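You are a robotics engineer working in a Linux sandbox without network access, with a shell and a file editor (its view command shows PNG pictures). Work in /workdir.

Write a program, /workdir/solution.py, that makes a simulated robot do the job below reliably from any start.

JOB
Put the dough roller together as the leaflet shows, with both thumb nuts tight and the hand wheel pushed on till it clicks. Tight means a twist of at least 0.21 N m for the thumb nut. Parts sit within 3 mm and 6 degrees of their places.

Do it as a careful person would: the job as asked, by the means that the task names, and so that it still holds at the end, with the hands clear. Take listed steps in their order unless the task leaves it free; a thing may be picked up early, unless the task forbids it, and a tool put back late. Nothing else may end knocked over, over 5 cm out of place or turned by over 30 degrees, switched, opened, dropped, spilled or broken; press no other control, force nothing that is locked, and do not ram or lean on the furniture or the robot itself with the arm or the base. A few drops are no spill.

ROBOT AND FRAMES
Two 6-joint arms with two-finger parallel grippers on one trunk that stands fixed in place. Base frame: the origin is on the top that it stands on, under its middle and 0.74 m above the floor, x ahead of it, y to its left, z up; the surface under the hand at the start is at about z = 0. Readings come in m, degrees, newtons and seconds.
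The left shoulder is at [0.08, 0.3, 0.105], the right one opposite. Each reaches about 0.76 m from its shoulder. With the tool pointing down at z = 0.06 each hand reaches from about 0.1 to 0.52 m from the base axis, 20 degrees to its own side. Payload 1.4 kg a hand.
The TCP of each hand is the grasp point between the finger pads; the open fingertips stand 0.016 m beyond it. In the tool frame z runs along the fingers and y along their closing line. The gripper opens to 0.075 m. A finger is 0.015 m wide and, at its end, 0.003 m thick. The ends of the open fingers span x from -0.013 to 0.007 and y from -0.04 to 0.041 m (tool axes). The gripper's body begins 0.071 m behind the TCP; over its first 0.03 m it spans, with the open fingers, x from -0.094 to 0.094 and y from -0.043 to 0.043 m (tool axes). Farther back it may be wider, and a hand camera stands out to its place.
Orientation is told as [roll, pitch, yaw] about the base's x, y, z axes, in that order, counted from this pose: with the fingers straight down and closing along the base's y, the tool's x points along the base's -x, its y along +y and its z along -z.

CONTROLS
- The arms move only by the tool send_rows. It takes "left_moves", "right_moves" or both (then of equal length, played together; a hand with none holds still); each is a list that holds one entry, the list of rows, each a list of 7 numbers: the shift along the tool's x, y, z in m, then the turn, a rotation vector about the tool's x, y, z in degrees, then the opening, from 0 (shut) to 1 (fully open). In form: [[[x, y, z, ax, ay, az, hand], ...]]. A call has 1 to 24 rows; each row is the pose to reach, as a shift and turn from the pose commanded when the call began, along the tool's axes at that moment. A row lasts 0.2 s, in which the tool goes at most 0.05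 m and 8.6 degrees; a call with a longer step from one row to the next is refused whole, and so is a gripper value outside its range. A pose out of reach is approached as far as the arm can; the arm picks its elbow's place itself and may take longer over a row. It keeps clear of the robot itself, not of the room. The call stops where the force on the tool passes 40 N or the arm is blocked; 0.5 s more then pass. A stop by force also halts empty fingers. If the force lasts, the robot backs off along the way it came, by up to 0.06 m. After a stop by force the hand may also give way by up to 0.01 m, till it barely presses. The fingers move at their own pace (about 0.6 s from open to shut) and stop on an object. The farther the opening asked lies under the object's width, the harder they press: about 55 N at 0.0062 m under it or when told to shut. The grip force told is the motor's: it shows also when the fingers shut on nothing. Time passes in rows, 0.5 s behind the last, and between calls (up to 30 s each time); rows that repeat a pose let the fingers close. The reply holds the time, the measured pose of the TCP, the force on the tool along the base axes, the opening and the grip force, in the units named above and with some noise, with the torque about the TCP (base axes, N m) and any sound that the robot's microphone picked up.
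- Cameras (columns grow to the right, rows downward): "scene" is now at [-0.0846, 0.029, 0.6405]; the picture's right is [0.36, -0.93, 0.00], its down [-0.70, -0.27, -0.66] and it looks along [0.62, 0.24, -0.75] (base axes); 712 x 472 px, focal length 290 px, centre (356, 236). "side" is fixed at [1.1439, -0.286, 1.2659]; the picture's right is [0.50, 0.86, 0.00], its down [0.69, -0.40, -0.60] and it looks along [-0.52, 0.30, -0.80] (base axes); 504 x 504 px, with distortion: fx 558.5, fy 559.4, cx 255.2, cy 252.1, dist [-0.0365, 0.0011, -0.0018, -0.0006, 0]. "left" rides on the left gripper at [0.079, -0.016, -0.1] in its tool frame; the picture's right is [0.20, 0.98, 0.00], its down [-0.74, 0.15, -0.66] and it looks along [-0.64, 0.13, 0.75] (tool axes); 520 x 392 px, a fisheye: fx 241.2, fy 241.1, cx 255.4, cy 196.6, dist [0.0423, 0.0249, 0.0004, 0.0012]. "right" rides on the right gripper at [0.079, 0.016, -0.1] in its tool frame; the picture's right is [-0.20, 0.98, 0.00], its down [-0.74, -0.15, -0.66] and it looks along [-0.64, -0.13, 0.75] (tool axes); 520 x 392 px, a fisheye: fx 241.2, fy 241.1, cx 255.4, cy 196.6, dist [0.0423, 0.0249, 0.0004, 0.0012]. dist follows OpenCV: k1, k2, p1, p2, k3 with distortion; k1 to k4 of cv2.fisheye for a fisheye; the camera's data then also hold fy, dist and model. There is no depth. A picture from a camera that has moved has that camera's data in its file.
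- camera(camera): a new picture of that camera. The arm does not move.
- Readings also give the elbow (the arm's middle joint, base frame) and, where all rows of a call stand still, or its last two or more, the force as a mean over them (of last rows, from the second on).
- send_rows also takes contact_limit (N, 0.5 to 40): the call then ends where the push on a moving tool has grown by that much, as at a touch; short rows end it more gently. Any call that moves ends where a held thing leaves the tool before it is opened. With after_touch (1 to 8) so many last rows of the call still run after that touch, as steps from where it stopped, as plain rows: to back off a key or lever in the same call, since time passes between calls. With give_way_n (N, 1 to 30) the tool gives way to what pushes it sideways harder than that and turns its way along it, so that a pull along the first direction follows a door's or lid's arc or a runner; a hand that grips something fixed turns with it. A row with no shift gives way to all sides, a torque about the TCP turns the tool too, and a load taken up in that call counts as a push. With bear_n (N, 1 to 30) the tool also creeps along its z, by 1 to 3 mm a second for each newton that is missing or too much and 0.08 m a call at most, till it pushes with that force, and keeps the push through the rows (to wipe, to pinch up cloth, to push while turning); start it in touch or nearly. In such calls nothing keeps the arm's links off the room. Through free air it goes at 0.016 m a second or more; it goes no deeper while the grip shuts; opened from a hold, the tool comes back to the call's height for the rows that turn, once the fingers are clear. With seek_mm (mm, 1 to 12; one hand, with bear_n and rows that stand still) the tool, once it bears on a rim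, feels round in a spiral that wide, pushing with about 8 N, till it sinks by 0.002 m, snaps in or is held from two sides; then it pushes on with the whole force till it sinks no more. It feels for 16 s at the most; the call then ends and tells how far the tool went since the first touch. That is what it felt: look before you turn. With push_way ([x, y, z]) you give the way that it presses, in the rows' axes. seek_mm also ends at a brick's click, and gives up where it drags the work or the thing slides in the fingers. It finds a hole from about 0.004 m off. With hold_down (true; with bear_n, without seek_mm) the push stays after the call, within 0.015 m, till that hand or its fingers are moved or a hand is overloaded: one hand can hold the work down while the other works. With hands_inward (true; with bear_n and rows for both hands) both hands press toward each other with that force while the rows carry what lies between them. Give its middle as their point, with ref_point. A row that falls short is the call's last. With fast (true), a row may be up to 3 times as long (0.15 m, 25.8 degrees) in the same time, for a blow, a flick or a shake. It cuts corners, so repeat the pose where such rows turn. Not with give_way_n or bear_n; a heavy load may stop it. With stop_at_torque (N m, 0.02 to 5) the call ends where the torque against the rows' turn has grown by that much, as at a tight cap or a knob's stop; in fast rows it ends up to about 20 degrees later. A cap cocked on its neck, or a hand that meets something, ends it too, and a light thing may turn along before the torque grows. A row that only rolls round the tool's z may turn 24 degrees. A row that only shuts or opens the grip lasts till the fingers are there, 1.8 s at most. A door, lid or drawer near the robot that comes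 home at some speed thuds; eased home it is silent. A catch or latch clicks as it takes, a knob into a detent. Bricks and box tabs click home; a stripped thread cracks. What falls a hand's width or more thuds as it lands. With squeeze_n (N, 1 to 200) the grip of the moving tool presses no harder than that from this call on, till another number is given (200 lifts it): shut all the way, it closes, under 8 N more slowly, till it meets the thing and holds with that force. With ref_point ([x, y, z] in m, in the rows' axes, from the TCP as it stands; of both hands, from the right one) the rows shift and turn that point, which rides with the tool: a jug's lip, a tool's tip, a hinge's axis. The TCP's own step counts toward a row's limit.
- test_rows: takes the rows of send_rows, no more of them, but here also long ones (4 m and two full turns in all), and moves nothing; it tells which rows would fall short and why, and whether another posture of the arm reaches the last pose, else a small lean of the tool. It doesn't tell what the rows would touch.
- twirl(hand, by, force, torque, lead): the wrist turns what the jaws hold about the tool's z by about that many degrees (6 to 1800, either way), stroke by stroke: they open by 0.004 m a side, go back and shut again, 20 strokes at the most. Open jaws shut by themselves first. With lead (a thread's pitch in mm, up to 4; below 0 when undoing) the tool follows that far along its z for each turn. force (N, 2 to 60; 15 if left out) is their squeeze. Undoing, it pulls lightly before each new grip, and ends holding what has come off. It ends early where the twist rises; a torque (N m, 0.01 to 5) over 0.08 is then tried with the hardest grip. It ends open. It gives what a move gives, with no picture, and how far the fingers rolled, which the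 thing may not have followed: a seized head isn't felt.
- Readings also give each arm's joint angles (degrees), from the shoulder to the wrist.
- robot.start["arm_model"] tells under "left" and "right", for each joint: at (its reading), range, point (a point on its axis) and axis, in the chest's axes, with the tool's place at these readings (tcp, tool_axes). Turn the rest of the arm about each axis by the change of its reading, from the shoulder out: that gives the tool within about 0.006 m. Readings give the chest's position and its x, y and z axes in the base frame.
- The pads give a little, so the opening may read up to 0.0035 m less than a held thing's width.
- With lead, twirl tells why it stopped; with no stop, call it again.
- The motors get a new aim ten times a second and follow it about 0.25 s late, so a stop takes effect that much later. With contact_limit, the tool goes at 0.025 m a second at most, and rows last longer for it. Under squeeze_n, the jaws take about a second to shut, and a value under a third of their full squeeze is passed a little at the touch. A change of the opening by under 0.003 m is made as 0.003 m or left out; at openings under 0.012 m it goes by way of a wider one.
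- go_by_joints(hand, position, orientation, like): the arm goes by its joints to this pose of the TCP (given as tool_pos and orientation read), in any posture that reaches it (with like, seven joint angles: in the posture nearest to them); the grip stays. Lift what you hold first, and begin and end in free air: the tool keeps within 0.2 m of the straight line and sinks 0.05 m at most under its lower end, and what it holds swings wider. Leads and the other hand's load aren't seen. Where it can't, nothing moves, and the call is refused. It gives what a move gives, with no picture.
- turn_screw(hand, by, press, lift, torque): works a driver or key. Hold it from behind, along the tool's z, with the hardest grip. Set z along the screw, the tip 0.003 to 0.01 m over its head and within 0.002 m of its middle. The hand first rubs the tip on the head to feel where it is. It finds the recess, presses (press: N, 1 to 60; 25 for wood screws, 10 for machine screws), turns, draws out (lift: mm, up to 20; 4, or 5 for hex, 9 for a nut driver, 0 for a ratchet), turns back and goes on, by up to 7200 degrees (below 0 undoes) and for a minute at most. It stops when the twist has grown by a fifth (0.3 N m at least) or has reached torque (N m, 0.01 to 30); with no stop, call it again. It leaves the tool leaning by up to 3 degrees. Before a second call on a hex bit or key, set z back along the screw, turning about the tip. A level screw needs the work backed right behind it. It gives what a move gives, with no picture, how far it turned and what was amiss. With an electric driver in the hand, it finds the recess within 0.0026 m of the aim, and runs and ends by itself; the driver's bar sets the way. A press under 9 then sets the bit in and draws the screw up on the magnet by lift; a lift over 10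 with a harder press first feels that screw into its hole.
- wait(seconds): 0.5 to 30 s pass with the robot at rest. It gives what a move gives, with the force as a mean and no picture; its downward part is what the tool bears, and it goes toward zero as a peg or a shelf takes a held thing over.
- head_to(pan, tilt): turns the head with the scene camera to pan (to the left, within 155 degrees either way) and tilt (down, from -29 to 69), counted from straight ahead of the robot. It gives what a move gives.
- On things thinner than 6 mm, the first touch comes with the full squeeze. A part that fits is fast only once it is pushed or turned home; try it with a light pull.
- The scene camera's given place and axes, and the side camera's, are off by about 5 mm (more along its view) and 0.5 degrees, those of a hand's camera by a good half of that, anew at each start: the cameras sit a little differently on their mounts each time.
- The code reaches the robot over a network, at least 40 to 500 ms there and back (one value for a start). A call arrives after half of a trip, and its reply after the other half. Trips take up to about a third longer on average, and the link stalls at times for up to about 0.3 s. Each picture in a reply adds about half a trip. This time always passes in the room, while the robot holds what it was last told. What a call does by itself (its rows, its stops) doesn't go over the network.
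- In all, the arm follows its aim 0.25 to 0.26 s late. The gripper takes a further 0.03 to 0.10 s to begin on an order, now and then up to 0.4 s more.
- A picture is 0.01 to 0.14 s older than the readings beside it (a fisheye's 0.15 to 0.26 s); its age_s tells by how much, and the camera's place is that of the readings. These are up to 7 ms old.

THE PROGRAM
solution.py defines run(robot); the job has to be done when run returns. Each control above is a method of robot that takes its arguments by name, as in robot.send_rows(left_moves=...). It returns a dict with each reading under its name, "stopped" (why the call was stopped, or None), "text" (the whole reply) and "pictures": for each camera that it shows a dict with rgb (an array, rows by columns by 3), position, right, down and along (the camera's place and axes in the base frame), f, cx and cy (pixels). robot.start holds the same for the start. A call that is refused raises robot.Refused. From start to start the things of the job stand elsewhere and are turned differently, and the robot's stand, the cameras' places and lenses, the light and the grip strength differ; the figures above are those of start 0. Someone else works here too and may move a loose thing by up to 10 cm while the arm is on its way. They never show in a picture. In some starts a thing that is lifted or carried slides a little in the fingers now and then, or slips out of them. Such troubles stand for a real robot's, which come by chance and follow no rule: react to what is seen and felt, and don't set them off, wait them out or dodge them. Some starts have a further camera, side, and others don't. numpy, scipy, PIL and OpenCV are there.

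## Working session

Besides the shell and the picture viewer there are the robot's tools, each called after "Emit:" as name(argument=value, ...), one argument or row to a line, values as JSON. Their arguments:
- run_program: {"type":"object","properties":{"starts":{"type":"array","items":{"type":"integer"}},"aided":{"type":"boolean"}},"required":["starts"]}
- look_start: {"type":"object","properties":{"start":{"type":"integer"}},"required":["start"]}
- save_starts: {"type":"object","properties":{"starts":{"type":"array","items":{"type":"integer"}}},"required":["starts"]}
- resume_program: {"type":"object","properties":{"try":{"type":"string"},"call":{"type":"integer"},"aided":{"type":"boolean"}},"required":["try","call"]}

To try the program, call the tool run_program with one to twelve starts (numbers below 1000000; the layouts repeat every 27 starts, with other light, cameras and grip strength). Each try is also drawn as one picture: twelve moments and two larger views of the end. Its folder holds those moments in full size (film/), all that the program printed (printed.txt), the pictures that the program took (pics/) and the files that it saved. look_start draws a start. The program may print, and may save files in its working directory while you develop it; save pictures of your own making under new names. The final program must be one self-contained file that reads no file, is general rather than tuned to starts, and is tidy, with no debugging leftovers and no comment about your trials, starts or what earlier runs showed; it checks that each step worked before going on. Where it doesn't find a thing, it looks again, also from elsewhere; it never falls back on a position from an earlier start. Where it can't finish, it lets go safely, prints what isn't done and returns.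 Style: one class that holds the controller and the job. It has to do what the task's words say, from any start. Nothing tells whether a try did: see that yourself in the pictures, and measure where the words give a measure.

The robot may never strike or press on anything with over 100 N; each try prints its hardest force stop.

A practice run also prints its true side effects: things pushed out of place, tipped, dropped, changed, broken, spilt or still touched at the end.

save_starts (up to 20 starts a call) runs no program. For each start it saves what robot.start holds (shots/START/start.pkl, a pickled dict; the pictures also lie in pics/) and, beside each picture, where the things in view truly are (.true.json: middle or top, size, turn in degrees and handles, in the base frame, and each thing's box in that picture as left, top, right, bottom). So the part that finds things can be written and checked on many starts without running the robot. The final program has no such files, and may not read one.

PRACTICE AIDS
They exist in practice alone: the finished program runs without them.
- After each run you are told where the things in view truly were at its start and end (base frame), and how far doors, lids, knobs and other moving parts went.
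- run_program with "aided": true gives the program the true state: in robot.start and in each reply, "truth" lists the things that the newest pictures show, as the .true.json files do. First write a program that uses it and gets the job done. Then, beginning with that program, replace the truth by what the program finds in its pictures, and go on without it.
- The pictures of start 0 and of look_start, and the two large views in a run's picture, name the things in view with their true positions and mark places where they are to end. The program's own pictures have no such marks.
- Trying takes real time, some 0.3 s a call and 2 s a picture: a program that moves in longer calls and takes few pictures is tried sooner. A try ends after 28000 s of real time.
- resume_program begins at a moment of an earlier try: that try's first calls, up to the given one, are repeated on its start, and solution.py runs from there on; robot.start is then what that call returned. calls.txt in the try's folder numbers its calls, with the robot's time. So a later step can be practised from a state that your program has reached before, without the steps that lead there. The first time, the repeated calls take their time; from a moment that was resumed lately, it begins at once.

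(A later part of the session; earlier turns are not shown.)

```bash
cd /workdir && sed -n 1,250p src/h_work.py
```

```text
    # ------------------------------------------------------------ taking a part and putting it down

    def approach(self, arm, thing, tool):
        """Looks at a loose part once more from close by, and brings the tool to this pose in the part's frame."""
        if not self.travel(arm, self.posture(arm, shift(HOVER * Z) @ thing.pose @ tool)) or not self.confirm(arm, thing):
            return False
        target = thing.pose @ tool
        if not np.isfinite(self.merit(arm, target[None], arm.opening, thing, 0.002)[0]):
            return False
        for height, slack in ((0.02, 8), (0, 2)):
            if self.glide(arm, shift(height * Z) @ target):
                self.trim(arm, shift(height * Z) @ target, TIP, variance(2.5, 2.5, slack, 1.5, 1.5, 2), 2)
        if norm(apply(self.tool(arm), TIP) - apply(target, TIP)) < 0.007:
            return True
        self.rise(arm, HOVER)
        return False

    def pick(self, plan):
        """Takes a part. False if the hand didn't get to it."""
        arm, thing = plan.arm, plan.thing
        arm.opening = plan.gape
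        arm.failed.append(thing.pose @ plan.tool)
        if not self.approach(arm, thing, plan.tool):
            return False
        self.set_fingers(arm, 0)
        if abs(arm.width - plan.width) > GRIP_PLAY:
            self.set_fingers(arm, max(arm.width + 0.008, plan.gape))
            self.rise(arm, HOVER)
            self.lose(thing)
            return False
        if not thing.fallen:
            if thing.kind in STANDS and thing.home is None:
                self.fixtures.append((SHAPES[STANDS[thing.kind]], thing.pose))
            thing.home = thing.pose
        thing.grip = inv(plan.grasp @ twist(gap(np.eye(4), inv(thing.pose @ plan.tool) @ self.tool(arm)) * [1, 0, 1, 0, 1, 0]))
        arm.held, thing.width = thing, plan.width
        self.rise(arm, HOVER)
        arm.failed.pop()
        return True

    def shove(self, thing, reach):
        """Slides a part that is hard to reach to a better place. False if that is harder still."""
        merit, arm, gape, start, end = max(self.shoves(thing), key=lambda way: way[0], default=[-np.inf] * 5)
        if merit <= reach - 1:
            return False
        arm.opening = gape
        arm.failed.append(thing.pose @ start)
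        if self.approach(arm, thing, start):
            self.set_fingers(arm, NARROW)
            self.glide(arm, thing.pose @ end, 0.2, free=False)
            self.set_fingers(arm, gape)
            self.rise(arm, 0.06)
            self.forget(thing)
            thing.pose = thing.pose @ end @ inv(start)
        return True

    def let_go(self, arm, meant, way=Z):
        """Opens the fingers a little, turns the tool as it was meant to stand, and draws it off the part."""
        thing, arm.held = arm.held, None
        thing.pose, thing.fallen = self.tool(arm) @ thing.grip, True
        self.relax(arm)
        self.set_fingers(arm, thing.width + 0.007)
        if norm(gap(self.tool(arm), meant)[3:]) > rad(3):
            self.glide(arm, pose(meant[:3, :3], apply(self.tool(arm), TIP) + 0.002 * way) @ shift(-TIP), free=False)
        self.rise(arm, 0.05, unit(way - meant[:3, 1] * (way @ meant[:3, 1])))

    def put_down(self, arm, place):
        """Sets the held part down at this place, or elsewhere on the table if there is none or it doesn't suit the arm."""
        thing, wanted = arm.held, [] if place is None else [place]
        places = np.array([*wanted, *self.stops(thing, HEADINGS @ lie_of(thing))[0]]).reshape(-1, 4, 4)
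        merit = self.merit(arm, shift([[0 * Z], [0.04 * Z]]) @ places @ inv(thing.grip), thing.width + 0.007, thing, 0.005).min(0)
        merit[len(wanted):] -= 10 + 3 * norm((places[len(wanted):] - self.tool(arm))[:, :3, 3], axis=1)
        for place in places[np.argsort(-merit)[:min(3, np.isfinite(merit).sum())]]:
            if self.travel(arm, self.posture(arm, shift(0.03 * Z) @ place @ inv(thing.grip))):
                break
            arm.failed.append(place @ inv(thing.grip))
        else:
            raise RuntimeError(f"the {thing.kind} couldn't be put down")
        self.sight_held(arm, self.look(arm))
        for height in (0.012, -0.008):
            self.glide(arm, shift(height * Z) @ place @ inv(thing.grip), 0.2, free=height > 0)
        self.let_go(arm, self.tool(arm))
        thing.pose, thing.fallen = shift((thing.pose - place)[:3, 3] * [1, 1, 0]) @ place, False

    # ------------------------------------------------------------ putting a part in

    def tool_at(self, arm, seat, height):
        """Where the tool is when its part is that far from a seat."""
        return self.frame @ shift(height * HANDLING[arm.held.kind].way) @ seat @ inv(arm.held.grip)

    def offset(self, kind, seat, T):
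        """How far a part at T (in the frame) is from a seat along its way in, and beside that way, at its worse end."""
        how = HANDLING[kind]
        d = apply(T, how.ends) - apply(seat, how.ends)
        return (d @ how.way).max(), norm(np.cross(d, how.way), axis=1).max()

    def held_offset(self, arm, seat):
        return self.offset(arm.held.kind, seat, inv(self.frame) @ self.tool(arm) @ arm.held.grip)

    def swung(self, arm, q, height):
        """A posture raised by the shoulder alone, which leaves all other joints where friction holds them."""
        return q + LIFT * height / (self.motion(arm, (self.tool(arm, q) @ arm.held.grip)[:3, 3], q)[2] @ LIFT)

    def locate(self, arm):
        """Finds the held part and the frame in one picture."""
        view = self.look(arm)
        self.sight_held(arm, view)
        self.sight_frame(arm, view)

    def line_up(self, arm, seat):
        """Brings the held part right before where it engages, by sight."""
        how = HANDLING[arm.held.kind]
        for _ in range(4):
            self.locate(arm)
            entry = self.posture(arm, self.tool_at(arm, seat, how.entry))
            if entry[2] < LOW[2] + 0.01 or np.abs(entry - np.clip(entry, LOW, HIGH)).max() > rad(1):
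                return False
            hover = self.tool(arm, self.swung(arm, entry, 0.006)) if how.way[2] else self.tool_at(arm, seat, how.entry + 0.005)
            if self.held_offset(arm, seat)[0] > how.entry + 0.017:
                self.glide(arm, hover)
            elif not self.trim(arm, hover, arm.held.grip[:3, 3], how.tolerance):
                break
        return True

    def wiggle(self, arm, seat, height):
        """Moves the held part round in a growing spiral, turning it to and fro, while it is pushed toward this height."""
        how, grip = HANDLING[arm.held.kind], arm.held.grip
        angle = np.linspace(0, 8 * np.pi, 41)[:, None]
        size = np.minimum(0.3 + angle / 28, (8 * np.pi - angle) / 3)
        round_about = 0.0065 * size * (np.cos(angle) * X + np.sin(angle) * np.cross(how.way, X))
        parts = shift(round_about + height * how.way) @ seat @ pose(rot(rad(1.5) * size * np.sin(0.62 * angle) * Z))
        self.follow(arm, self.posture(arm, self.frame @ parts @ inv(grip)), free=False)

    def work_in(self, arm, seat, depth):
        """Whether the held part has come this near to its seat. If it hasn't, it is wiggled."""
        how = HANDLING[arm.held.kind]
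        for wiggled in (False, True):
            self.locate(arm)
            height, beside = self.held_offset(arm, seat)
            engaged = height < depth and beside < 2.5 * how.vague
            if wiggled or engaged:
                return engaged
            self.wiggle(arm, seat, min(height, how.entry) - 0.009)

    def let_down(self, arm, seat):
        """Moves the held part in with a light push. False if it doesn't go in."""
        how = HANDLING[arm.held.kind]
        depth = how.entry - 0.014 - self.held_offset(arm, seat)[0]
        if how.way[2]:
            self.follow(arm, [self.swung(arm, arm.q, depth)], 0.15, free=False)
        else:
            self.glide(arm, shift(depth * self.frame[:3, :3] @ how.way) @ self.tool(arm), 0.15, free=False)
        if not self.work_in(arm, seat, how.entry - 0.0035):
            return False
        fall = how.loose + self.release(arm, arm.held, seat[None], inv(arm.held.grip)[None], arm.held.width)[0][0]
        if how.loose or self.held_offset(arm, seat)[0] < fall + 0.002:
            return True
        self.glide(arm, self.tool_at(arm, seat, fall if fall else -0.005), 0.2, free=False)
        return self.work_in(arm, seat, 1.3 * fall + 0.005) or self.held_offset(arm, seat)[0] < how.entry - 0.015

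    def put_in(self, arm, seat):
        """Puts the held part into its seat, or else back where it came from. True if it was let go in the seat."""
        how = HANDLING[arm.held.kind]
        if self.travel(arm, self.posture(arm, self.tool_at(arm, seat, how.above))):
            for across, along in ((0, 0), (-1, 0), (1, 0), (0, 1), (0, -1)):
                if not self.line_up(arm, shift(how.vague * (across * X + along * np.cross(how.way, X))) @ seat):
                    break
                if self.let_down(arm, seat):
                    self.let_go(arm, self.tool_at(arm, seat, 0), Z if how.way[2] else -self.tool(arm)[:3, 2])
                    self.set_fingers(arm, FULL_OPENING)
                    return True
                self.glide(arm, self.tool_at(arm, seat, how.entry + 0.008))
            self.rise(arm, 0.03, self.frame[:3, :3] @ how.way)
        arm.failed.append(self.tool_at(arm, seat, how.above - 0.01))
        self.put_down(arm, arm.held.home)
        return False

    def inspect(self, arm, thing, seat, heights, enough=0.5):
        """Seeks a part at about these heights over its seat. Gives its pose in the frame, or None."""
        view = self.look(arm)
        self.sight_frame(arm, view)
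        way, others = HANDLING[thing.kind].way, self.screens(arm, view, thing.pose)
        spread = variance(*(0.8 + 2.2 * np.abs(way @ seat[:3, :3])), 2, 2, 1)
        fits = [fit(view, SHAPES[thing.kind], inv(view.pose) @ self.frame @ shift(h * way) @ seat, spread, others) for h in heights]
        found = max(fits, key=lambda f: f.quality + 0.1 * (f is fits[0]))
        enough = max(enough, showing_through(view, SHAPES[thing.kind], found.pose, (self.built, self.frame)))
        return inv(self.frame) @ view.pose @ found.pose if found.quality > enough and found.support > 15 else None

    def check(self, arm, thing, seat, enough):
        """Whether a part is seen well enough to rest where it should. If it sticks on its way there, it is pushed home."""
        how, T = HANDLING[thing.kind], None
        seat = planar(*seat[:2, 3], yaw_of(seat), seat[2, 3]) if how.way[2] else seat
        for count in range(4):
            T = self.inspect(self.look_at(thing) if count else arm, thing, seat, np.arange(how.loose, how.entry + 0.006, 0.006), enough)
            if T is None:
                continue
            thing.pose, (height, beside) = self.frame @ T, self.offset(thing.kind, seat, T)
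            if height < how.loose + 0.004 and beside < 0.004:
                thing.pose = self.frame @ shift((T - seat)[:3, 3] * [1, 1, 0]) @ seat
                self.fitted.append(thing)
                self.forget(thing)
                return True
            if count in (1, 2) and beside < 0.004:
                shape, end = SHAPES[thing.kind], max(how.ends, key=lambda end: T[:3, :3] @ end @ how.way)
                face = 0.009 if thing.kind == "wheel" else (shape.centre + shape.extent)[2]
                self.push(thing, apply(T, 0.55 * end) + face * how.way, [8, 14])
        if T is None:
            self.forget(thing)
        return False

    # ------------------------------------------------------------ the nuts and the wheel

    def stroke(self, arm, nut):
        """The longest clockwise run of grasps round a nut that the arm can follow."""
        best, score = [], -np.inf
        for lean in range(0, 51, 5):
            grasps = holds([NUT_RIM], np.arange(270, -270, -STROKE_STEP), [lean], 0)[0]
            tools = shift([[0 * Z], [0.012 * Z]]) @ nut.pose @ grasps
            fine = (self.ease(arm, tools) > -0.3).all(0)
            if fine.any():
                fine[fine] = (self.room(arm, self.posture(arm, tools[:, fine]), 0.046, nut) > TOUCH).all(0)
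            for run in np.split(np.arange(len(fine)), np.flatnonzero(np.diff(fine)) + 1):
                run = run[max(len(run) - 25, 0) // 2:][:25]
                if fine[run[0]] and len(run) - lean / 8 > score:
                    best, score = grasps[run], len(run) - lean / 8
        return best

    def tighten(self, arm, path):
        """Turns a nut in small steps with the full grip, till it resists enough. Gives the twist that it took."""
        self.set_fingers(arm, 0)
        twists = []
        for before, q in zip(path, path[1:]):
            self.play(arm, [self.rest(arm, q) + np.clip((q - before) / rad(0.05), -1, 1) * PLAY] * 2)
            twists.append(self.reply[arm.name + "_torque"][2] - WRIST_DRAG)
            if min(twists[-2:]) > TWIST or self.blocked:
                break
        return max(twists)

    def screw(self, nut, seat):
        """Runs a nut down stroke by stroke, with a light grip that slips once it is seated, and then tightens it."""
        self.begin_afresh()
        nut.pose = self.frame @ seat
        arm, grasps = max(((arm, self.stroke(arm, nut)) for arm in self.arms),
                          key=lambda way: len(way[1]) - 100 * norm((nut.pose[:3, 3] - arm_base(way[0].side))[:2]))
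        if len(grasps) < 4:
            raise RuntimeError("there is no room to turn a nut")
        height, arm.opening = HANDLING["nut"].loose, 0.048
        self.travel(arm, self.posture(arm, nut.pose @ shift(0.04 * Z) @ grasps[0]))
        self.sight_frame(arm, self.look(arm))
```

```bash
cd /workdir && sed -n 251,460p src/h_work.py
```

```text
        self.glide(arm, self.frame @ seat @ shift(height * Z) @ grasps[0])
        for count in range(20 + 600 // len(grasps)):
            T = self.inspect(arm, nut, seat, height + np.array([0, -0.002, 0.002]))
            before, height = height, height - 0.0003 if T is None else (T - seat)[2, 3]
            stud = self.frame @ seat @ shift((height - 0.001) * Z)
            self.trim(arm, stud @ grasps[0], TIP, variance(2, 2, 2.5, 2, 2, 5), 1)
            if height < 0.002 and before - height < 1e-5 * len(grasps) or height < -0.002:
                tools = stud @ turned(Z, np.arange(0, -STROKE_STEP * min(len(grasps) - 1, 8), -1.5)) @ grasps[0]
                twist = self.tighten(arm, self.posture(arm, tools))
            else:
                self.set_fingers(arm, 0.029)
                self.follow(arm, self.posture(arm, stud @ grasps[::-2][::-1]), free=False, relax=False)
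                twist = 0
            self.relax(arm)
            self.set_fingers(arm, 0.048)
            if twist > TWIST:
                self.rise(arm, 0.05)
                return
            path = self.posture(arm, stud @ grasps[::2])
            self.follow(arm, path[np.abs(path - arm.q).max(1).argmin()::-1])
        raise RuntimeError("a nut didn't get tight")

    def press(self, arm, force):
        """Pushes with the fingertips for a moment, by laying the aim beyond them."""
        bend = self.bend(arm, arm.q, force, apply(self.tool(arm), TIP))
        self.play(arm, [self.rest(arm, arm.q) + bend + np.clip(bend, -0.7 * PLAY, 0.7 * PLAY)] * 4, 0.3)
        self.play(arm, [self.rest(arm, arm.q)] * 2, 0.5)

    def push(self, thing, point, forces):
        """Pushes a part along its way in, with the fingertips on either side of a point (in the frame), till it clicks."""
        way, slants = HANDLING[thing.kind].way, range(-40, 41, 10)
        R = rot(np.cross(Z, way) * np.pi / 2) @ Rotation.from_euler("XYZ", list(product(slants, slants, range(0, 360, 30))), True).as_matrix() @ DOWN
        tools = pose(R, point - R @ [0.001, 0, 0.016])
        merit = [np.minimum(self.merit(arm, self.frame @ shift(0.004 * way) @ tools, 0.022, None), self.merit(arm, self.frame @ shift(0.05 * way) @ tools, 0.022, None))
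                 - 30 * (1 + R[:, :, 2] @ way) for arm in self.arms]
        if not np.isfinite(np.max(merit)):
            return
        k, n = np.unravel_index(np.argmax(merit), np.shape(merit))
        arm, (away, near, nearer, beyond) = self.arms[k], self.frame @ shift(np.outer([0.05, 0.03, 0.02, -0.005], way)) @ tools[n]
        arm.opening = 0.022
        arm.failed.append(beyond)
        if self.travel(arm, self.posture(arm, away)):
            for tool in (near, nearer):
                self.sight_frame(arm, self.look(arm))
                self.glide(arm, tool)
                self.trim(arm, tool, TIP, variance(*(1.5 + 1.5 * np.abs(way)), 3, 3, 3))
            self.glide(arm, beyond, 0.15, free=False)
            for force in forces:
                if not self.snapped:
                    self.press(arm, -force * self.frame[:3, :3] @ way)
            self.rise(arm, 0.05, self.frame[:3, :3] @ way)

    def push_on(self, wheel, seat):
        """Pushes the wheel along its shaft till it clicks."""
        for _ in range(6):
            if not self.snapped:
                self.push(wheel, seat[:3, 3] - 0.009 * Y, range(8, 37, 4))
        if not self.snapped:
            raise RuntimeError("the wheel didn't click")

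    # ------------------------------------------------------------ the job

    def find_frame(self, picture):
        view = self.scene_view(picture)
        for found in spot(view, "frame", np.array([0.38, 0.12]), 0.25, 2)[:1]:
            if found.quality > 0.65:
                self.frame = planar(*found.pose[:2, 3], wrap(yaw_of(found.pose), np.pi))
                self.fixtures = [(SHAPES["frame"], self.frame), (SHAPES["mast"], np.eye(4))]

    def get_ready(self):
        """Finds the frame, learns where the hands' cameras sit, and seeks the parts."""
        pictures = self.robot.start["pictures"]
        self.find_frame(pictures["scene"])
        for pan in (0, 40, -30):
            if self.frame is None:
                self.find_frame(self.look_round(pan, 50))
        if self.frame is None:
            raise RuntimeError("the roller's frame wasn't found")
        for arm in self.arms:
            arm.mount = find_mount(view_of(pictures[arm.name]), arm.side, arm.width)
            self.sight_frame(arm, self.hand_view(arm, pictures[arm.name]))
            self.anchor(arm)
            self.follow(arm, self.route(arm, self.parked(arm, np.degrees(arm.q[0]) * arm.side)), pause=1)
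        self.search([kind for kind, _ in STEPS])
        on_table = [T[:2, 3] for shape, T in self.obstacles() if shape is not SHAPES["tin"]] + [arm_base(side)[:2] for side in (1, -1)]
        self.places = PLACES[Delaunay(on_table).find_simplex(PLACES[:, :2]) >= 0]

    def on_frame(self, thing):
        return thing.fallen and (np.abs((inv(self.frame) @ thing.pose)[:2, 3]) < [0.14, 0.18]).all()

    def loose(self, kind):
        """The loose parts that will do as this kind, each in that kind's frame; those that lie best come first."""
        things = [t for t in self.things if t.kind == kind or {t.kind, kind} == set(BUSHES)]
        for thing in things:
            if thing.kind != kind or kind in ("block", "plate") and thing.pose[2, 2] < -0.5:
                thing.kind, thing.pose = kind, thing.pose @ FLIPS[kind]
        ranks = [round(t.pose[2, 2] - 0.3) + 3 * self.on_frame(t) for t in things]
        return [thing for thing, rank in zip(things, ranks) if rank == max(ranks)]

    def candidates(self, kind):
        """The parts to choose from. They are sought if none is known, and looked at from close by if in doubt."""
        searches = 0
        for _ in range(20):
            things = self.loose(kind)
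            upright = bool(things) and things[0].pose[2, 2] > 0.8
            doubtful = [t for t in (things if upright else self.things) if t.kind == kind and not t.sure]
            if doubtful:
                if not self.confirm(self.look_at(doubtful[0]), doubtful[0]):
                    self.hunt(doubtful[0])
            elif not upright and self.missing(family_of(kind)) > 0 and searches < 3:
                self.search(family_of(kind))
                searches += 1
                if searches == 2:
                    self.upset.add(family_of(kind))
                    self.mistaken = []
            else:
                break
        if not self.loose(kind):
            raise RuntimeError(f"no {kind} was found")
        return self.loose(kind)

    def choose(self, kind, seat):
        """The best next move toward getting a part into a seat."""
        things = self.candidates(kind)
        if things[0].pose[2, 2] > 0.8 or kind not in BLOCKS:
            gives = [self.giving(arm, things[0], seat) for arm in self.arms]
            plans = [self.plan(thing, HANDLING[kind], gives) for thing in things]
        else:
            plans = [self.moving(thing, True) for thing in things]
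        plan = max(plans, key=lambda plan: (plan.merit, plan.reach))
        return plan.reach < -2.5 and self.clearing(plan.thing, plan.reach) or plan

    def carry_out(self, plan):
        """True if the plan's part is in its seat afterwards."""
        arm, thing, up = plan.arm, plan.thing, plan.thing.pose[2, :3]
        hard = plan.reach < (-2.5 if thing.kind in ("plate", "bridge") else -4.5)
        if hard and thing.kind not in STANDS and thing.pose[2, 3] < 0.05 and self.shove(thing, plan.reach):
            return False
        if not np.isfinite(plan.merit):
            raise RuntimeError(f"the {thing.kind} can't be reached")
        if not self.pick(plan):
            return False
        if plan.last:
            return self.put_in(arm, plan.goal) and self.check(arm, thing, plan.goal, 0.55)
        self.put_down(arm, plan.goal)
        thing.sure = thing.pose[2, :3] @ up > 0.9
        return False

    def begin_afresh(self):
        self.snapped = False
        for arm in self.arms:
            arm.failed, arm.looked = [], []

    def recover(self, lost, seat):
        """Seeks a part that was lost. Gives it if it has fallen into its seat."""
        place = self.frame @ seat
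        self.hunt(lost)
        if self.missing(family_of(lost.kind)) > 0 and norm((lost.pose - place)[:2, 3]) < 0.05:
            lost.pose, lost.fallen = place, True
            self.things.append(lost)
        for thing in self.loose(lost.kind):
            if norm((thing.pose - place)[:2, 3]) < 0.006 and thing.pose[2, 2] > 0.95 and self.check(self.look_at(thing), thing, seat, 0.65):
                return thing

    def fit_part(self, kind, seat):
        """Gets a part of this kind into a seat, trying anew after whatever goes amiss."""
        self.begin_afresh()
        for _ in range(20):
            plan, known = self.choose(kind, seat), len(self.things)
            try:
                if self.carry_out(plan):
                    return plan.thing
            except InterruptedError:
                self.rise(plan.arm, 0.02)
            thing = len(self.things) < known and self.recover(plan.thing, seat)
            if thing:
                return thing
        raise RuntimeError(f"the {kind} couldn't be put in")

    def withdraw(self):
        """Puts back what is still held, and takes the hands clear."""
        troubles = InterruptedError, RuntimeError, self.robot.Refused
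        for arm in sorted(self.arms, key=lambda arm: not arm.held):
            with suppress(*troubles):
                if arm.held:
                    self.put_down(arm, arm.held.home)
            with suppress(*troubles):
                self.travel(arm, self.parked(arm))

    def work(self):
        undone = [(kind, seat) for kind, seats in STEPS for seat in seats]
        try:
            self.get_ready()
            while undone:
                kind, seat = undone[0]
                thing = self.fit_part(kind, seat)
                if kind == "nut":
                    self.screw(thing, seat)
                elif kind == "wheel":
                    self.push_on(thing, seat)
                self.built = joined(self.built, SHAPES[kind], (inv(self.frame) @ thing.pose)[:3, 3])
                undone.pop(0)
        except (RuntimeError, self.robot.Refused) as trouble:
            print(f"Stopped: {trouble}. Not done: {', '.join(kind for kind, _ in undone)}.")
        if self.frame is not None:
            self.withdraw()


def run(robot):
    Assembler(robot).work()
```

```bash
cd /workdir && cat tmp/y10.py && cat tmp/u15.py && cat dev/fake.py && cat dev/harness.py && cat dev/s_drop.py && cat dev/build.py
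```

```text
exec(open('/workdir/dev/drops.py').read())
np.set_printoptions(precision=1)
C=pickle.load(open('tmp/cases.pkl','rb'))
run,call,kind,place,ks=C[3];A,t=state_before(run,call,kind,place)
arm,v=view_at(A,run,886);A.sight_frame(arm,v);A.survey(v,place,.25);t=A.loose('plate')[0];how=HANDLING['plate'];print(t.pose[:3,3]*1e3)
names={id(s):k for k,s in SHAPES.items()}
tips=shift(apply(how.grasps,TIP[None])[:,0]);rows=[]
for tilt in (0,10,-10,20,-20,30,-30):
    tools=t.pose@tips@pose(rot(rad(tilt)*X))@inv(tips)@how.grasps
    for n in np.flatnonzero(np.isfinite(A.ease(arm,tools)+A.ease(arm,shift(HOVER*Z)@tools))):
        q=A.posture(arm,tools[n]);B=A.balls(arm,q,.071)
        r={names[id(s)]:round(room_for(B[:,:3],B[:,3],[(s,T)])*1e3,1) for s,T in A.obstacles(t)};r['floor']=round((B[:,2]-B[:,3]).min()*1e3+6,1)
        rows.append((min(r.values()),tilt,tips[n,1,3],np.degrees(np.arcsin(how.grasps[n,1,2])).round(),{k:float(x) for k,x in r.items() if x<10},np.degrees(q)))
for r in sorted(rows,key=lambda r:-r[0])[:10]: print(*r)
exec(open('dev/fake.py').read())
def load(st):
    A=Assembler(Record(start=reading(PARK)));f=sorted(glob.glob(sorted(glob.glob(f'runs/02[789]_start{st}')+glob.glob(f'runs/030_start{st}'))[-1]+'/s0*bearing.pkl'))[0]
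    n,S,_=pickle.load(open(f,'rb'));A.frame=S['frame'];A.fixtures=[(SHAPES[s],T) for s,T in S['fixtures']];A.things=S['things']
    for t in A.things: t.pose=planar(*t.pose[:2,3],yaw_of(t.pose))@RESTS[t.kind];t.sure=True;t.home=None;t.fallen=False
    for a in A.arms:a.mount=np.diag([1,a.side,1,1])@MOUNT@np.diag([a.side,1,1,1])
    A.search=lambda *a:None
    on=[T[:2, 3] for shape, T in A.obstacles() if shape is not SHAPES["tin"]] + [arm_base(side)[:2] for side in (1, -1)];A.places=PLACES[Delaunay(on).find_simplex(PLACES[:, :2]) >= 0]
    return A
def desc(p):
    z=p.grasp[:3,2];sk=np.degrees(norm(gap(p.grasp,p.tool)[3:]));y=apply(p.grasp,TIP)[1]*1e3
    return ('k%d'%sk if sk>1 else '')+('y%d'%round(y) if abs(y)>5 else '')
def go(A,arm,T):
    goal=A.posture(arm,T);path=A.route(arm,goal);q=np.vstack([np.linspace(a,b,30) for a,b in zip([arm.q]+path,path)]);r=A.room(arm,q,arm.opening);arm.q=goal
    return '[ROUTE %.0f]'%(r.min()*1e3) if r.min()<min(.008,r[0]-.004,r[-1]-.004) else '*'*(len(path)==5)
def step(A,kind,seat):
    txt=kind[:3]+':'
    for k in range(6):
        things=A.loose(kind)
        if not things: txt+='?';A.fitted.append(Record(kind=kind,pose=A.frame@seat));break
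        p=A.choose(kind,seat);A.untidy=False;arm=p.arm;how=HANDLING[kind];txt+="" if p.thing.kind==kind and p.thing.pose[2,2]>0 else "{%s}"%p.thing.kind
        if kind not in STANDS and p.reach<(-2.5 if kind in ("plate","bridge") else -4.5):
            m,arm2,gp,a,b=max(A.shoves(p.thing),key=lambda w:w[0],default=[-np.inf]*5)
            if m>p.reach-1: p.thing.pose=p.thing.pose@b@inv(a);txt+='W'*(gp>.02);txt+='S%s%.1f(%d,%d)>'%(arm2.name[0],m,*p.thing.pose[:2,3]*1e3);continue
        txt+=p.arm.name[0].upper()+'%.1f'%-p.merit+('T' if p.thing.pose[2,2]<.8 else '')
        if not np.isfinite(p.merit): txt+='!!!(reach%.1f)'%p.reach
        else:
            txt+=desc(p)+('(r%.1f)'%p.reach if p.reach<-2 else '');arm.opening=p.gape
            txt+=go(A,arm,shift(HOVER*Z)@p.thing.pose@p.tool);arm.held=p.thing;p.thing.grip=inv(p.grasp);arm.opening=0
            txt+=go(A,arm,A.tool_at(arm,p.goal,how.above) if p.last else shift(.03*Z)@p.goal@p.grasp);arm.held=None
        if not p.last and np.isfinite(p.merit): p.thing.pose=p.goal;txt+='>';continue
        if kind in STANDS: A.fixtures.append((SHAPES[STANDS[kind]],p.thing.pose))
        A.forget(p.thing);p.thing.pose=A.frame@seat;A.fitted.append(p.thing);break
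    return txt
if __name__=='__main__':
  for st in map(int,sys.argv[1:]):
    A=load(st);t0=time.time();out=[step(A,kind,seat) for kind,seats in STEPS for seat in seats]
    print(st,'%.0fs'%(time.time()-t0),' '.join(out),flush=True)
exec(open('/workdir/dev/lib.py').read())
def reading(qs):
    d={'stopped':None}
    for (n,side),q in zip((('left',1),('right',-1)),qs):
        T=forward(side,q)[0];d[n+'_tool_pos']=T[:3,3];d[n+'_orientation']=Rotation.from_matrix(T[:3,:3]@DOWN).as_euler('xyz',degrees=True);d[n+'_width']=.075
    return d
PARK=[rad([135,10,75,70,0,0]),rad([-60,-10,85,70,0,0])]
def world(st):
    A=Assembler(Record(start=reading(PARK)));ps=[picture(f) for f in scenes(st)[-3:]]
    f=A.find_frame(ps[0]);vs=[A.scene_view(p) for p in ps];l=A.find_leaflet(vs[0])
    for v in (vs[1],vs[0],vs[2]): A.survey(v)
    return A,vs,f,l
def campose(p): return pose(rot(rotvec(np.array([p['right'],p['down'],p['along']]).T)),p['position'])
def replay010():
    d=pickle.load(open('/workdir/shots/0/start.pkl','rb'));A=Assembler(Record(start=d));A.find_frame(d['pictures']['scene'])
    for arm in A.arms:
        arm.told=inv(forward(arm.side,arm.q)[0])@campose(d['pictures'][arm.name]);arm.mount=find_mount(view_of(d['pictures'][arm.name]),arm.side,.075)[0]
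    return A
def shot(A,path,width):
    p=picture(path);arm=A.arms['right' in path];arm.q=inverse(arm.side,campose(p)@inv(arm.told));arm.width=width
    A.robot=Record(camera=lambda camera:{'pictures':{camera:p}});return arm,A.look(arm)
def state(f):
    A=Assembler(Record(start=reading(PARK)));n,d,extra=pickle.load(open(glob.glob(f)[0],'rb'))
    d["fixtures"] = [(SHAPES[s] if isinstance(s, str) else s, T) for s, T in d["fixtures"]];vars(A).update(d);[vars(t).setdefault("fallen",False) for t in A.things+A.fitted];return A,extra
def shots_of(run):
    "call number -> picture path"
    calls=[int(l.split()[0]) for l in open(f'/workdir/runs/{run}/calls.txt') if 'camera' in l and l.split()[0].isdigit()]
    pics=sorted((f[:-4] for f in glob.glob(f'/workdir/runs/{run}/pics/*.png') if '/000_' not in f),key=lambda f:int(f.split('/')[-1].split('_')[0]))
    assert len(calls)==len(pics),(len(calls),len(pics))
    return dict(zip(calls,pics))


# ================= dev harness
import pickle, base64, time, traceback, functools
np.set_printoptions(suppress=True, linewidth=200, precision=2)
MMDEG = np.array([1e3] * 3 + [180 / np.pi] * 3)
LOG = Record(calls=0, depth=0, view=None, drawn=[], t0=time.time(), parts=0, A=None, extra=None, texts=[], fits=[], plays=False, screwing=False, file=open('log.txt', 'w'))
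COLS = [(0, 255, 0), (0, 255, 255), (255, 0, 255), (255, 255, 0)]


def say(*a):
    print("%4d" % LOG.calls + "  " * LOG.depth, *a, flush=True, file=LOG.file)
    if a[0] in ("END", "LOST", "STOPPED", "TEXT", "tighten", "HUNT", "PUSH"):
        print("%4d" % LOG.calls, *a, flush=True)


class Counted:
    def __init__(self, robot):
        self.r, self.start, self.Refused = robot, robot.start, robot.Refused

    def __getattr__(self, name):
        def call(**k):
            out = getattr(self.r, name)(**k)
            LOG.calls += 1
            if out.get("clock", 0) > CAP:
                raise KeyboardInterrupt
            if out.get("stopped"):
                say("STOPPED", name, out["stopped"])
            if "out of reach" in out.get("text", ""):
                say("REACH", [l for l in out["text"].splitlines() if "out of reach" in l])
            for l in out.get("text", "").splitlines():
                if l.strip() and "joints allow" not in l and "out of reach" not in l and not l.startswith(("clock", "left_", "right_", "chest", "head pan", "stops so far", "hardest press")) and name != "camera" and not l.startswith("stopped"):
                    say("TEXT", name, l[:200])
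                    LOG.texts.append(l)
            return out
        return call


def overlay(view, shape, T, col):
    if LOG.view is not view.rgb:
        LOG.view, LOG.im = view.rgb, cv2.resize(view.rgb, None, fx=2, fy=2, interpolation=cv2.INTER_CUBIC)
    P = edges_in(view, shape, T)[0]
    if len(P):
        for u in (project(view, apply(T, P)) + .5) * 2 - .5:
            cv2.circle(LOG.im, (int(round(u[0])), int(round(u[1]))), 0, COLS[col], -1)
    cv2.imwrite("o%04d.jpg" % LOG.calls, (LOG.im[::-1, ::-1] if view.fisheye else LOG.im)[..., ::-1], [1, 88])


def traced(name, before=None, after=None):
    f = getattr(Assembler, name)

    def g(self, *a, **k):
        memo = before(self, *a, **k) if before else None
        LOG.depth += 1
        try:
            out = f(self, *a, **k)
        finally:
            LOG.depth -= 1
        if after:
            after(self, out, memo, *a, **k)
        return out
    setattr(Assembler, name, g)


def dump(A, tag):
    kinds = {id(s): k for k, s in SHAPES.items()}
    d = {k: v for k, v in vars(A).items() if k not in ("robot", "reply", "fixtures", "get_ready", "built")}
    d["fixtures"] = [(kinds.get(id(s)) or s, T) for s, T in A.fixtures]
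    pickle.dump((LOG.calls, d, LOG.extra), open("s%04d_%s.pkl" % (LOG.calls, tag.replace(" ", "")), "wb"))


_fit = fit
def fit(*a, **k):
    LOG.fit = _fit(*a, **k)
    LOG.fits = LOG.fits[-30:] + [LOG.fit]
    return LOG.fit


_seek = seek
def seek(*a, **k):
    LOG.fit = _seek(*a, **k)
    return LOG.fit


def force(A, arm):
    return "F %s w %.1f" % (np.round(A.reply[arm.name + "_ft_force"], 0), arm.width * 1e3)


def a_sight(A, out, memo, arm, view, shape, T, doubt, enough):
    kind = next((k for k, s in SHAPES.items() if s is shape), "built")
    say("sight", arm.name, kind, "q %.2f n %d" % (LOG.fit.quality, LOG.fit.support), None if out is None else gap(T, out) * MMDEG,
        "err", np.degrees(arm.error[:6]), arm.error[6:8] * 1e3, arm.error[8:] * MMDEG)
    overlay(view, shape, inv(view.pose) @ (T if out is None else out), 2 * (out is None))


def a_held(A, out, memo, arm, view):
    say("held", "q %.2f n %d" % (LOG.fit.quality, LOG.fit.support), gap(memo, arm.held.grip) * MMDEG)
    overlay(Record(**vars(view) | {"free": view.whole}), SHAPES[arm.held.kind], inv(arm.mount) @ arm.held.grip, 1)


DATA, DOWN4 = [], pose(DOWN)
def a_play(A, out, memo, arm, *a, **k):
    DATA.append((LOG.calls, arm.side, arm.held and arm.held.kind, arm.held and arm.held.grip, memo, arm.q, arm.aim, A.reply[arm.name + "_ft_force"], A.reply[arm.name + "_torque"]))
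    if LOG.plays:
        say("step", "yaw %.1f" % np.degrees(yaw_of(A.tool(arm) @ DOWN4)), force(A, arm), A.reply[arm.name + "_grip_force"], A.reply[arm.name + "_torque"], np.degrees(arm.aim - arm.q))
traced("play", lambda A, arm, *a, **k: arm.q, a_play)


def a_follow(A, out, memo, arm, path, *a, **k):
    if VERBOSE:
        say("follow", arm.name, len(path), "moved", np.degrees(path[-1] - memo), "miss", np.degrees(arm.q - path[-1]), force(A, arm))


def b_part(A, kind, seat):
    LOG.extra = None
    dump(A, kind)
    if LOG.parts >= PARTS:
        raise KeyboardInterrupt
    LOG.parts += 1
    say("=====", kind, seat[:3, 3] * 1e3, "clock", A.reply["clock"], "real %.0f" % (time.time() - LOG.t0))


def b_pick(A, p):
    say("pick", p.arm.name, p.thing.kind, "at", p.thing.pose[:3, 3] * 1e3, "yaw %.0f" % np.degrees(yaw_of(p.thing.pose)), "merit %.2f" % p.merit,
        "z", p.grasp[:3, 2], "up", p.thing.pose[2, :3], "stop", None if p.last else (p.goal[:2, 3], p.goal[2, :3]))


def b_put(A, arm, seat):
    LOG.extra = (arm.name, seat)
    dump(A, "put")
    say("put_in")


def a_down(A, out, memo, arm, seat):
    say("let_down", out, "at", gap(A.frame @ seat, A.tool(arm) @ arm.held.grip) * MMDEG if arm.held else None, force(A, arm))


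traced("sight", None, a_sight)
traced("sight_held", lambda A, arm, view: arm.held.grip, a_held)
traced("follow", lambda A, arm, *a, **k: arm.q, a_follow)
traced("fit_part", b_part)
traced("pick", b_pick, lambda A, out, m, p: say("picked", out, force(A, p.arm)))
traced("put_in", b_put, lambda A, out, m, *a: say("put", out))
def b_inspect(A, *a):
    LOG.fits = []
def a_inspect(A, out, memo, arm, thing, seat, heights, *a):
    fits = LOG.fits[-len(heights):]
    best = max(fits, key=lambda f: f.quality + 0.1 * (f is fits[0]))
    say("inspect", thing.kind, "q", np.array([f.quality for f in fits]), "n %d" % best.support, None if out is None else gap(seat, out) * MMDEG)
    overlay(LOG.last, SHAPES[thing.kind], best.pose, 1)
traced("inspect", b_inspect, a_inspect)
traced("hand_view", None, lambda A, out, *a: setattr(LOG, "last", out))
traced("wiggle", lambda A, arm, seat, h: say("wiggle from", gap(A.frame @ seat, A.tool(arm) @ arm.held.grip) * MMDEG, force(A, arm)))
traced("check", None, lambda A, out, m, *a: say("check", out))
traced("shove", lambda A, t, r: say("shove", t.pose[:2, 3] * 1e3), lambda A, out, m, *a: say("pulled", out))
traced("travel", None, lambda A, out, m, arm, goal: out or say("TRAVEL FAILED", np.degrees(goal), np.degrees(arm.q)))
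traced("put_down", lambda A, *a: say("put_down"))
traced("let_go", lambda A, *a: say("let_go"))
traced("let_down", lambda A, arm, seat: say("let_down from", gap(A.frame @ seat, A.tool(arm) @ arm.held.grip) * MMDEG), a_down)
traced("trim", lambda A, arm, T, point, *a: gap(A.tool(arm) @ shift(point), T @ shift(point)) * MMDEG,
       lambda A, out, m, arm, T, point, *a: say("trim", out, m, "->", gap(A.tool(arm) @ shift(point), T @ shift(point)) * MMDEG))
traced("route", None, lambda A, out, m, arm, goal: say("route", arm.name, len(out), "to", np.degrees(goal).round(0)))
traced("survey", lambda A, *a, **k: len(A.things), lambda A, out, n, *a, **k: n != len(A.things) and say("known", " ".join("%s(%d,%d)" % (t.kind[:5], *t.pose[:2, 3] * 1e3) for t in A.things)))
traced("search", lambda A, kinds: say("search", kinds[:2]), lambda A, out, m, kinds: say("missing", {k: A.missing([k]) for k in kinds if A.missing([k])}))
traced("find_tins", None, lambda A, *a: say("tins", [(T[:2, 3] * 1e3).round() for s, T in A.fixtures if s is SHAPES["tin"]]))
traced("mind_grip", lambda A, arm: arm.held and arm.width < arm.held.width - GRIP_PLAY and say("LOST", arm.held.kind, "w %.1f" % (arm.width * 1e3), "at", A.tool(arm)[:3, 3] * 1e3))
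traced("look_at", lambda A, t: say("look_at", t.kind, t.pose[:3, 3] * 1e3))
traced("hunt", lambda A, t: say("HUNT", t.kind, t.pose[:3, 3] * 1e3))
traced("push", lambda A, t, p, f: say("PUSH", t.kind, p * 1e3))
traced("confirm", None, lambda A, out, m, arm, t: say("confirm", out, t.kind, t.sure, t.pose[:3, 3] * 1e3, "up", t.pose[2, :3]))
traced("choose", lambda A, *a: time.process_time(), lambda A, out, m, *a: say("chose merit %.1f reach %.1f in %.1f s" % (out.merit, out.reach, time.process_time() - m)))
traced("stroke", None, lambda A, out, m, arm, nut: say("stroke", arm.name, len(out) * STROKE_STEP, out[0][:3, 2] if len(out) else None))
traced("tighten", lambda A, *a: (dump(A, "tighten"), setattr(LOG, "plays", True)), lambda A, out, m, *a: (say("tighten", out), setattr(LOG, "plays", False)))
traced("press", lambda A, arm, f: A.tool(arm), lambda A, out, m, arm, f: say("press", f, "moved", gap(m, A.tool(arm)) * MMDEG, A.snapped))
traced("relax", lambda A, arm: LOG.screwing and say("turned", force(A, arm), A.reply[arm.name + "_grip_force"], A.reply[arm.name + "_torque"], np.degrees(arm.aim - arm.q)))
traced("screw", lambda A, *a: (dump(A, "screw"), setattr(LOG, "screwing", True)), lambda A, *a: setattr(LOG, "screwing", False))
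traced("push_on", lambda A, *a: dump(A, "push"))

_fit_part, _screw, _push = Assembler.fit_part, Assembler.screw, Assembler.push_on
SEEN = {}
def d_fit_part(A, kind, seat):
    n = SEEN[kind] = SEEN.get(kind, -1) + 1
    done = [t for t in A.fitted if t.kind == kind]
    if n < len(done):
        return done[n]
    if A.only is None or kind.split()[0] in A.only:
        return _fit_part(A, kind, seat)
    return Record(pose=shift(-5 * Z), done=True)
def d_after(f):
    def g(A, thing, seat):
        global TWIST
        if thing is not None and not getattr(thing, "done", False):
            if A.only and "strip" in A.only and SEEN["nut"] == 1:
                TWIST = 1.2
            f(A, thing, seat)
            thing.done = True
    return g
Assembler.fit_part, Assembler.screw, Assembler.push_on = d_fit_part, d_after(_screw), d_after(_push)


def run(robot):
    A = LOG.A = Assembler(Counted(robot))
    A.only = None
    if ONLY and "left_tool_pos" in robot.start:
        here = np.r_[robot.start["left_tool_pos"], robot.start["right_tool_pos"]]
        key = min(ONLY, key=lambda k: norm(here - k))
        A.only = ONLY[key] if norm(here - key) < 0.002 else None
        say("only", A.only)
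    try:
        if RESUME:
            LOG.calls, d, extra = pickle.loads(base64.b64decode(RESUME))
            d["fixtures"] = [(SHAPES[s] if isinstance(s, str) else s, T) for s, T in d["fixtures"]]
            vars(A).update(d)
            A.get_ready = lambda: None
            if "left_tool_pos" in robot.start:
                A.take(robot.start)
            else:
                A.take(A.robot.wait(seconds=0.5))
            script(A, extra)
        else:
            A.work()
    except KeyboardInterrupt:
        say("dev stop")
    except Exception:
        traceback.print_exc(file=__import__("sys").stdout)
    LOG.extra = None
    dump(A, "end")
    pickle.dump(DATA, open("data.pkl", "wb"))
    say("END fitted", len(A.fitted), "clock", A.reply["clock"], "real %.0f" % (time.time() - LOG.t0))


def script(A, extra):
    if extra:
        arm = next(a for a in A.arms if a.name == extra[0])
        thing = arm.held
        A.put_in(arm, extra[1]) and A.check(arm, thing, extra[1], 0.55)
    A.work()

# dev only: opens the fingers in mid-carry, to exercise the recovery; nuts aren't screwed, no wheel
DROP = Record(armed=False, left=0, rng=None, odds={"bearing": .45, "block": .45, "cap": .45, "bridge": 1, "plate": 1})
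def b_fit(A, kind, seat):
    if DROP.rng is None:
        DROP.rng = np.random.default_rng(int(abs(A.robot.start["left_tool_pos"][0]) * 1e4 + abs(A.robot.start["right_tool_pos"][1]) * 1e7))
    if kind == "wheel":
        raise KeyboardInterrupt
    DROP.armed = DROP.rng.random() < DROP.odds.get(kind, 0)
traced("fit_part", b_fit)
Assembler.screw = lambda A, thing, seat: None
_follow = Assembler.follow
_travel = Assembler.travel
def d_travel(A, arm, goal):
    if DROP.armed and arm.held:
        DROP.armed = False
        other = A.arms[arm is A.arms[0]]
        path = [arm.q] + A.route(arm, np.clip(goal, LOW, HIGH))
        u = DROP.rng.uniform(0.25, 1.1) * (len(path) - 1)
        k = min(int(u), len(path) - 2)
        A.follow(arm, path[1:k + 1] + [path[k] + min(u - k, 1) * (path[k + 1] - path[k])], pause=1)
        held, arm.held = arm.held, None
        A.set_fingers(arm, held.width + 0.006)
        arm.held = held
        LOG.extra = (arm.name, np.eye(4))
        say("TEXT", "DROP", held.kind, (A.tool(arm) @ held.grip)[:3, 3] * 1e3, "in frame", (inv(A.frame) @ A.tool(arm) @ held.grip)[:3, 3] * 1e3)
        dump(A, "drop")
        A.set_fingers(arm, 0)
    return _travel(A, arm, goal)
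Assembler.travel = d_travel
"""python3 dev/build.py [parts=N] [resume=state.pkl] [script=file] [v=1] | final"""
import sys,glob,base64
o=dict(a.split('=') for a in sys.argv[1:] if '=' in a)
s=''.join(open(f).read() for f in sorted(glob.glob('/workdir/src/*.py')))
if 'final' not in sys.argv:
    s+=open('/workdir/dev/harness.py').read()
    s+='\nPARTS, VERBOSE, RESUME = %s, %s, %r\n'%(o.get('parts',99),o.get('v',0),base64.b64encode(open(glob.glob(o['resume'])[0],'rb').read()).decode() if 'resume' in o else None)
    import pickle
    only={}
    for item in o.get('only','').split(';'):
        if item:
            st,kinds=item.split(':');d=pickle.load(open(f'/workdir/shots/{st}/start.pkl','rb'))
            only[tuple(round(v,3) for v in d['left_tool_pos']+d['right_tool_pos'])]=kinds.split(',')
    s+='ONLY = %r\nCAP = %s\n'%(only,o.get('cap',2400))
    if 'script' in o: s+=open(o['script']).read()
compile(s,'s','exec');open('/workdir/solution.py','w').write(s)
```

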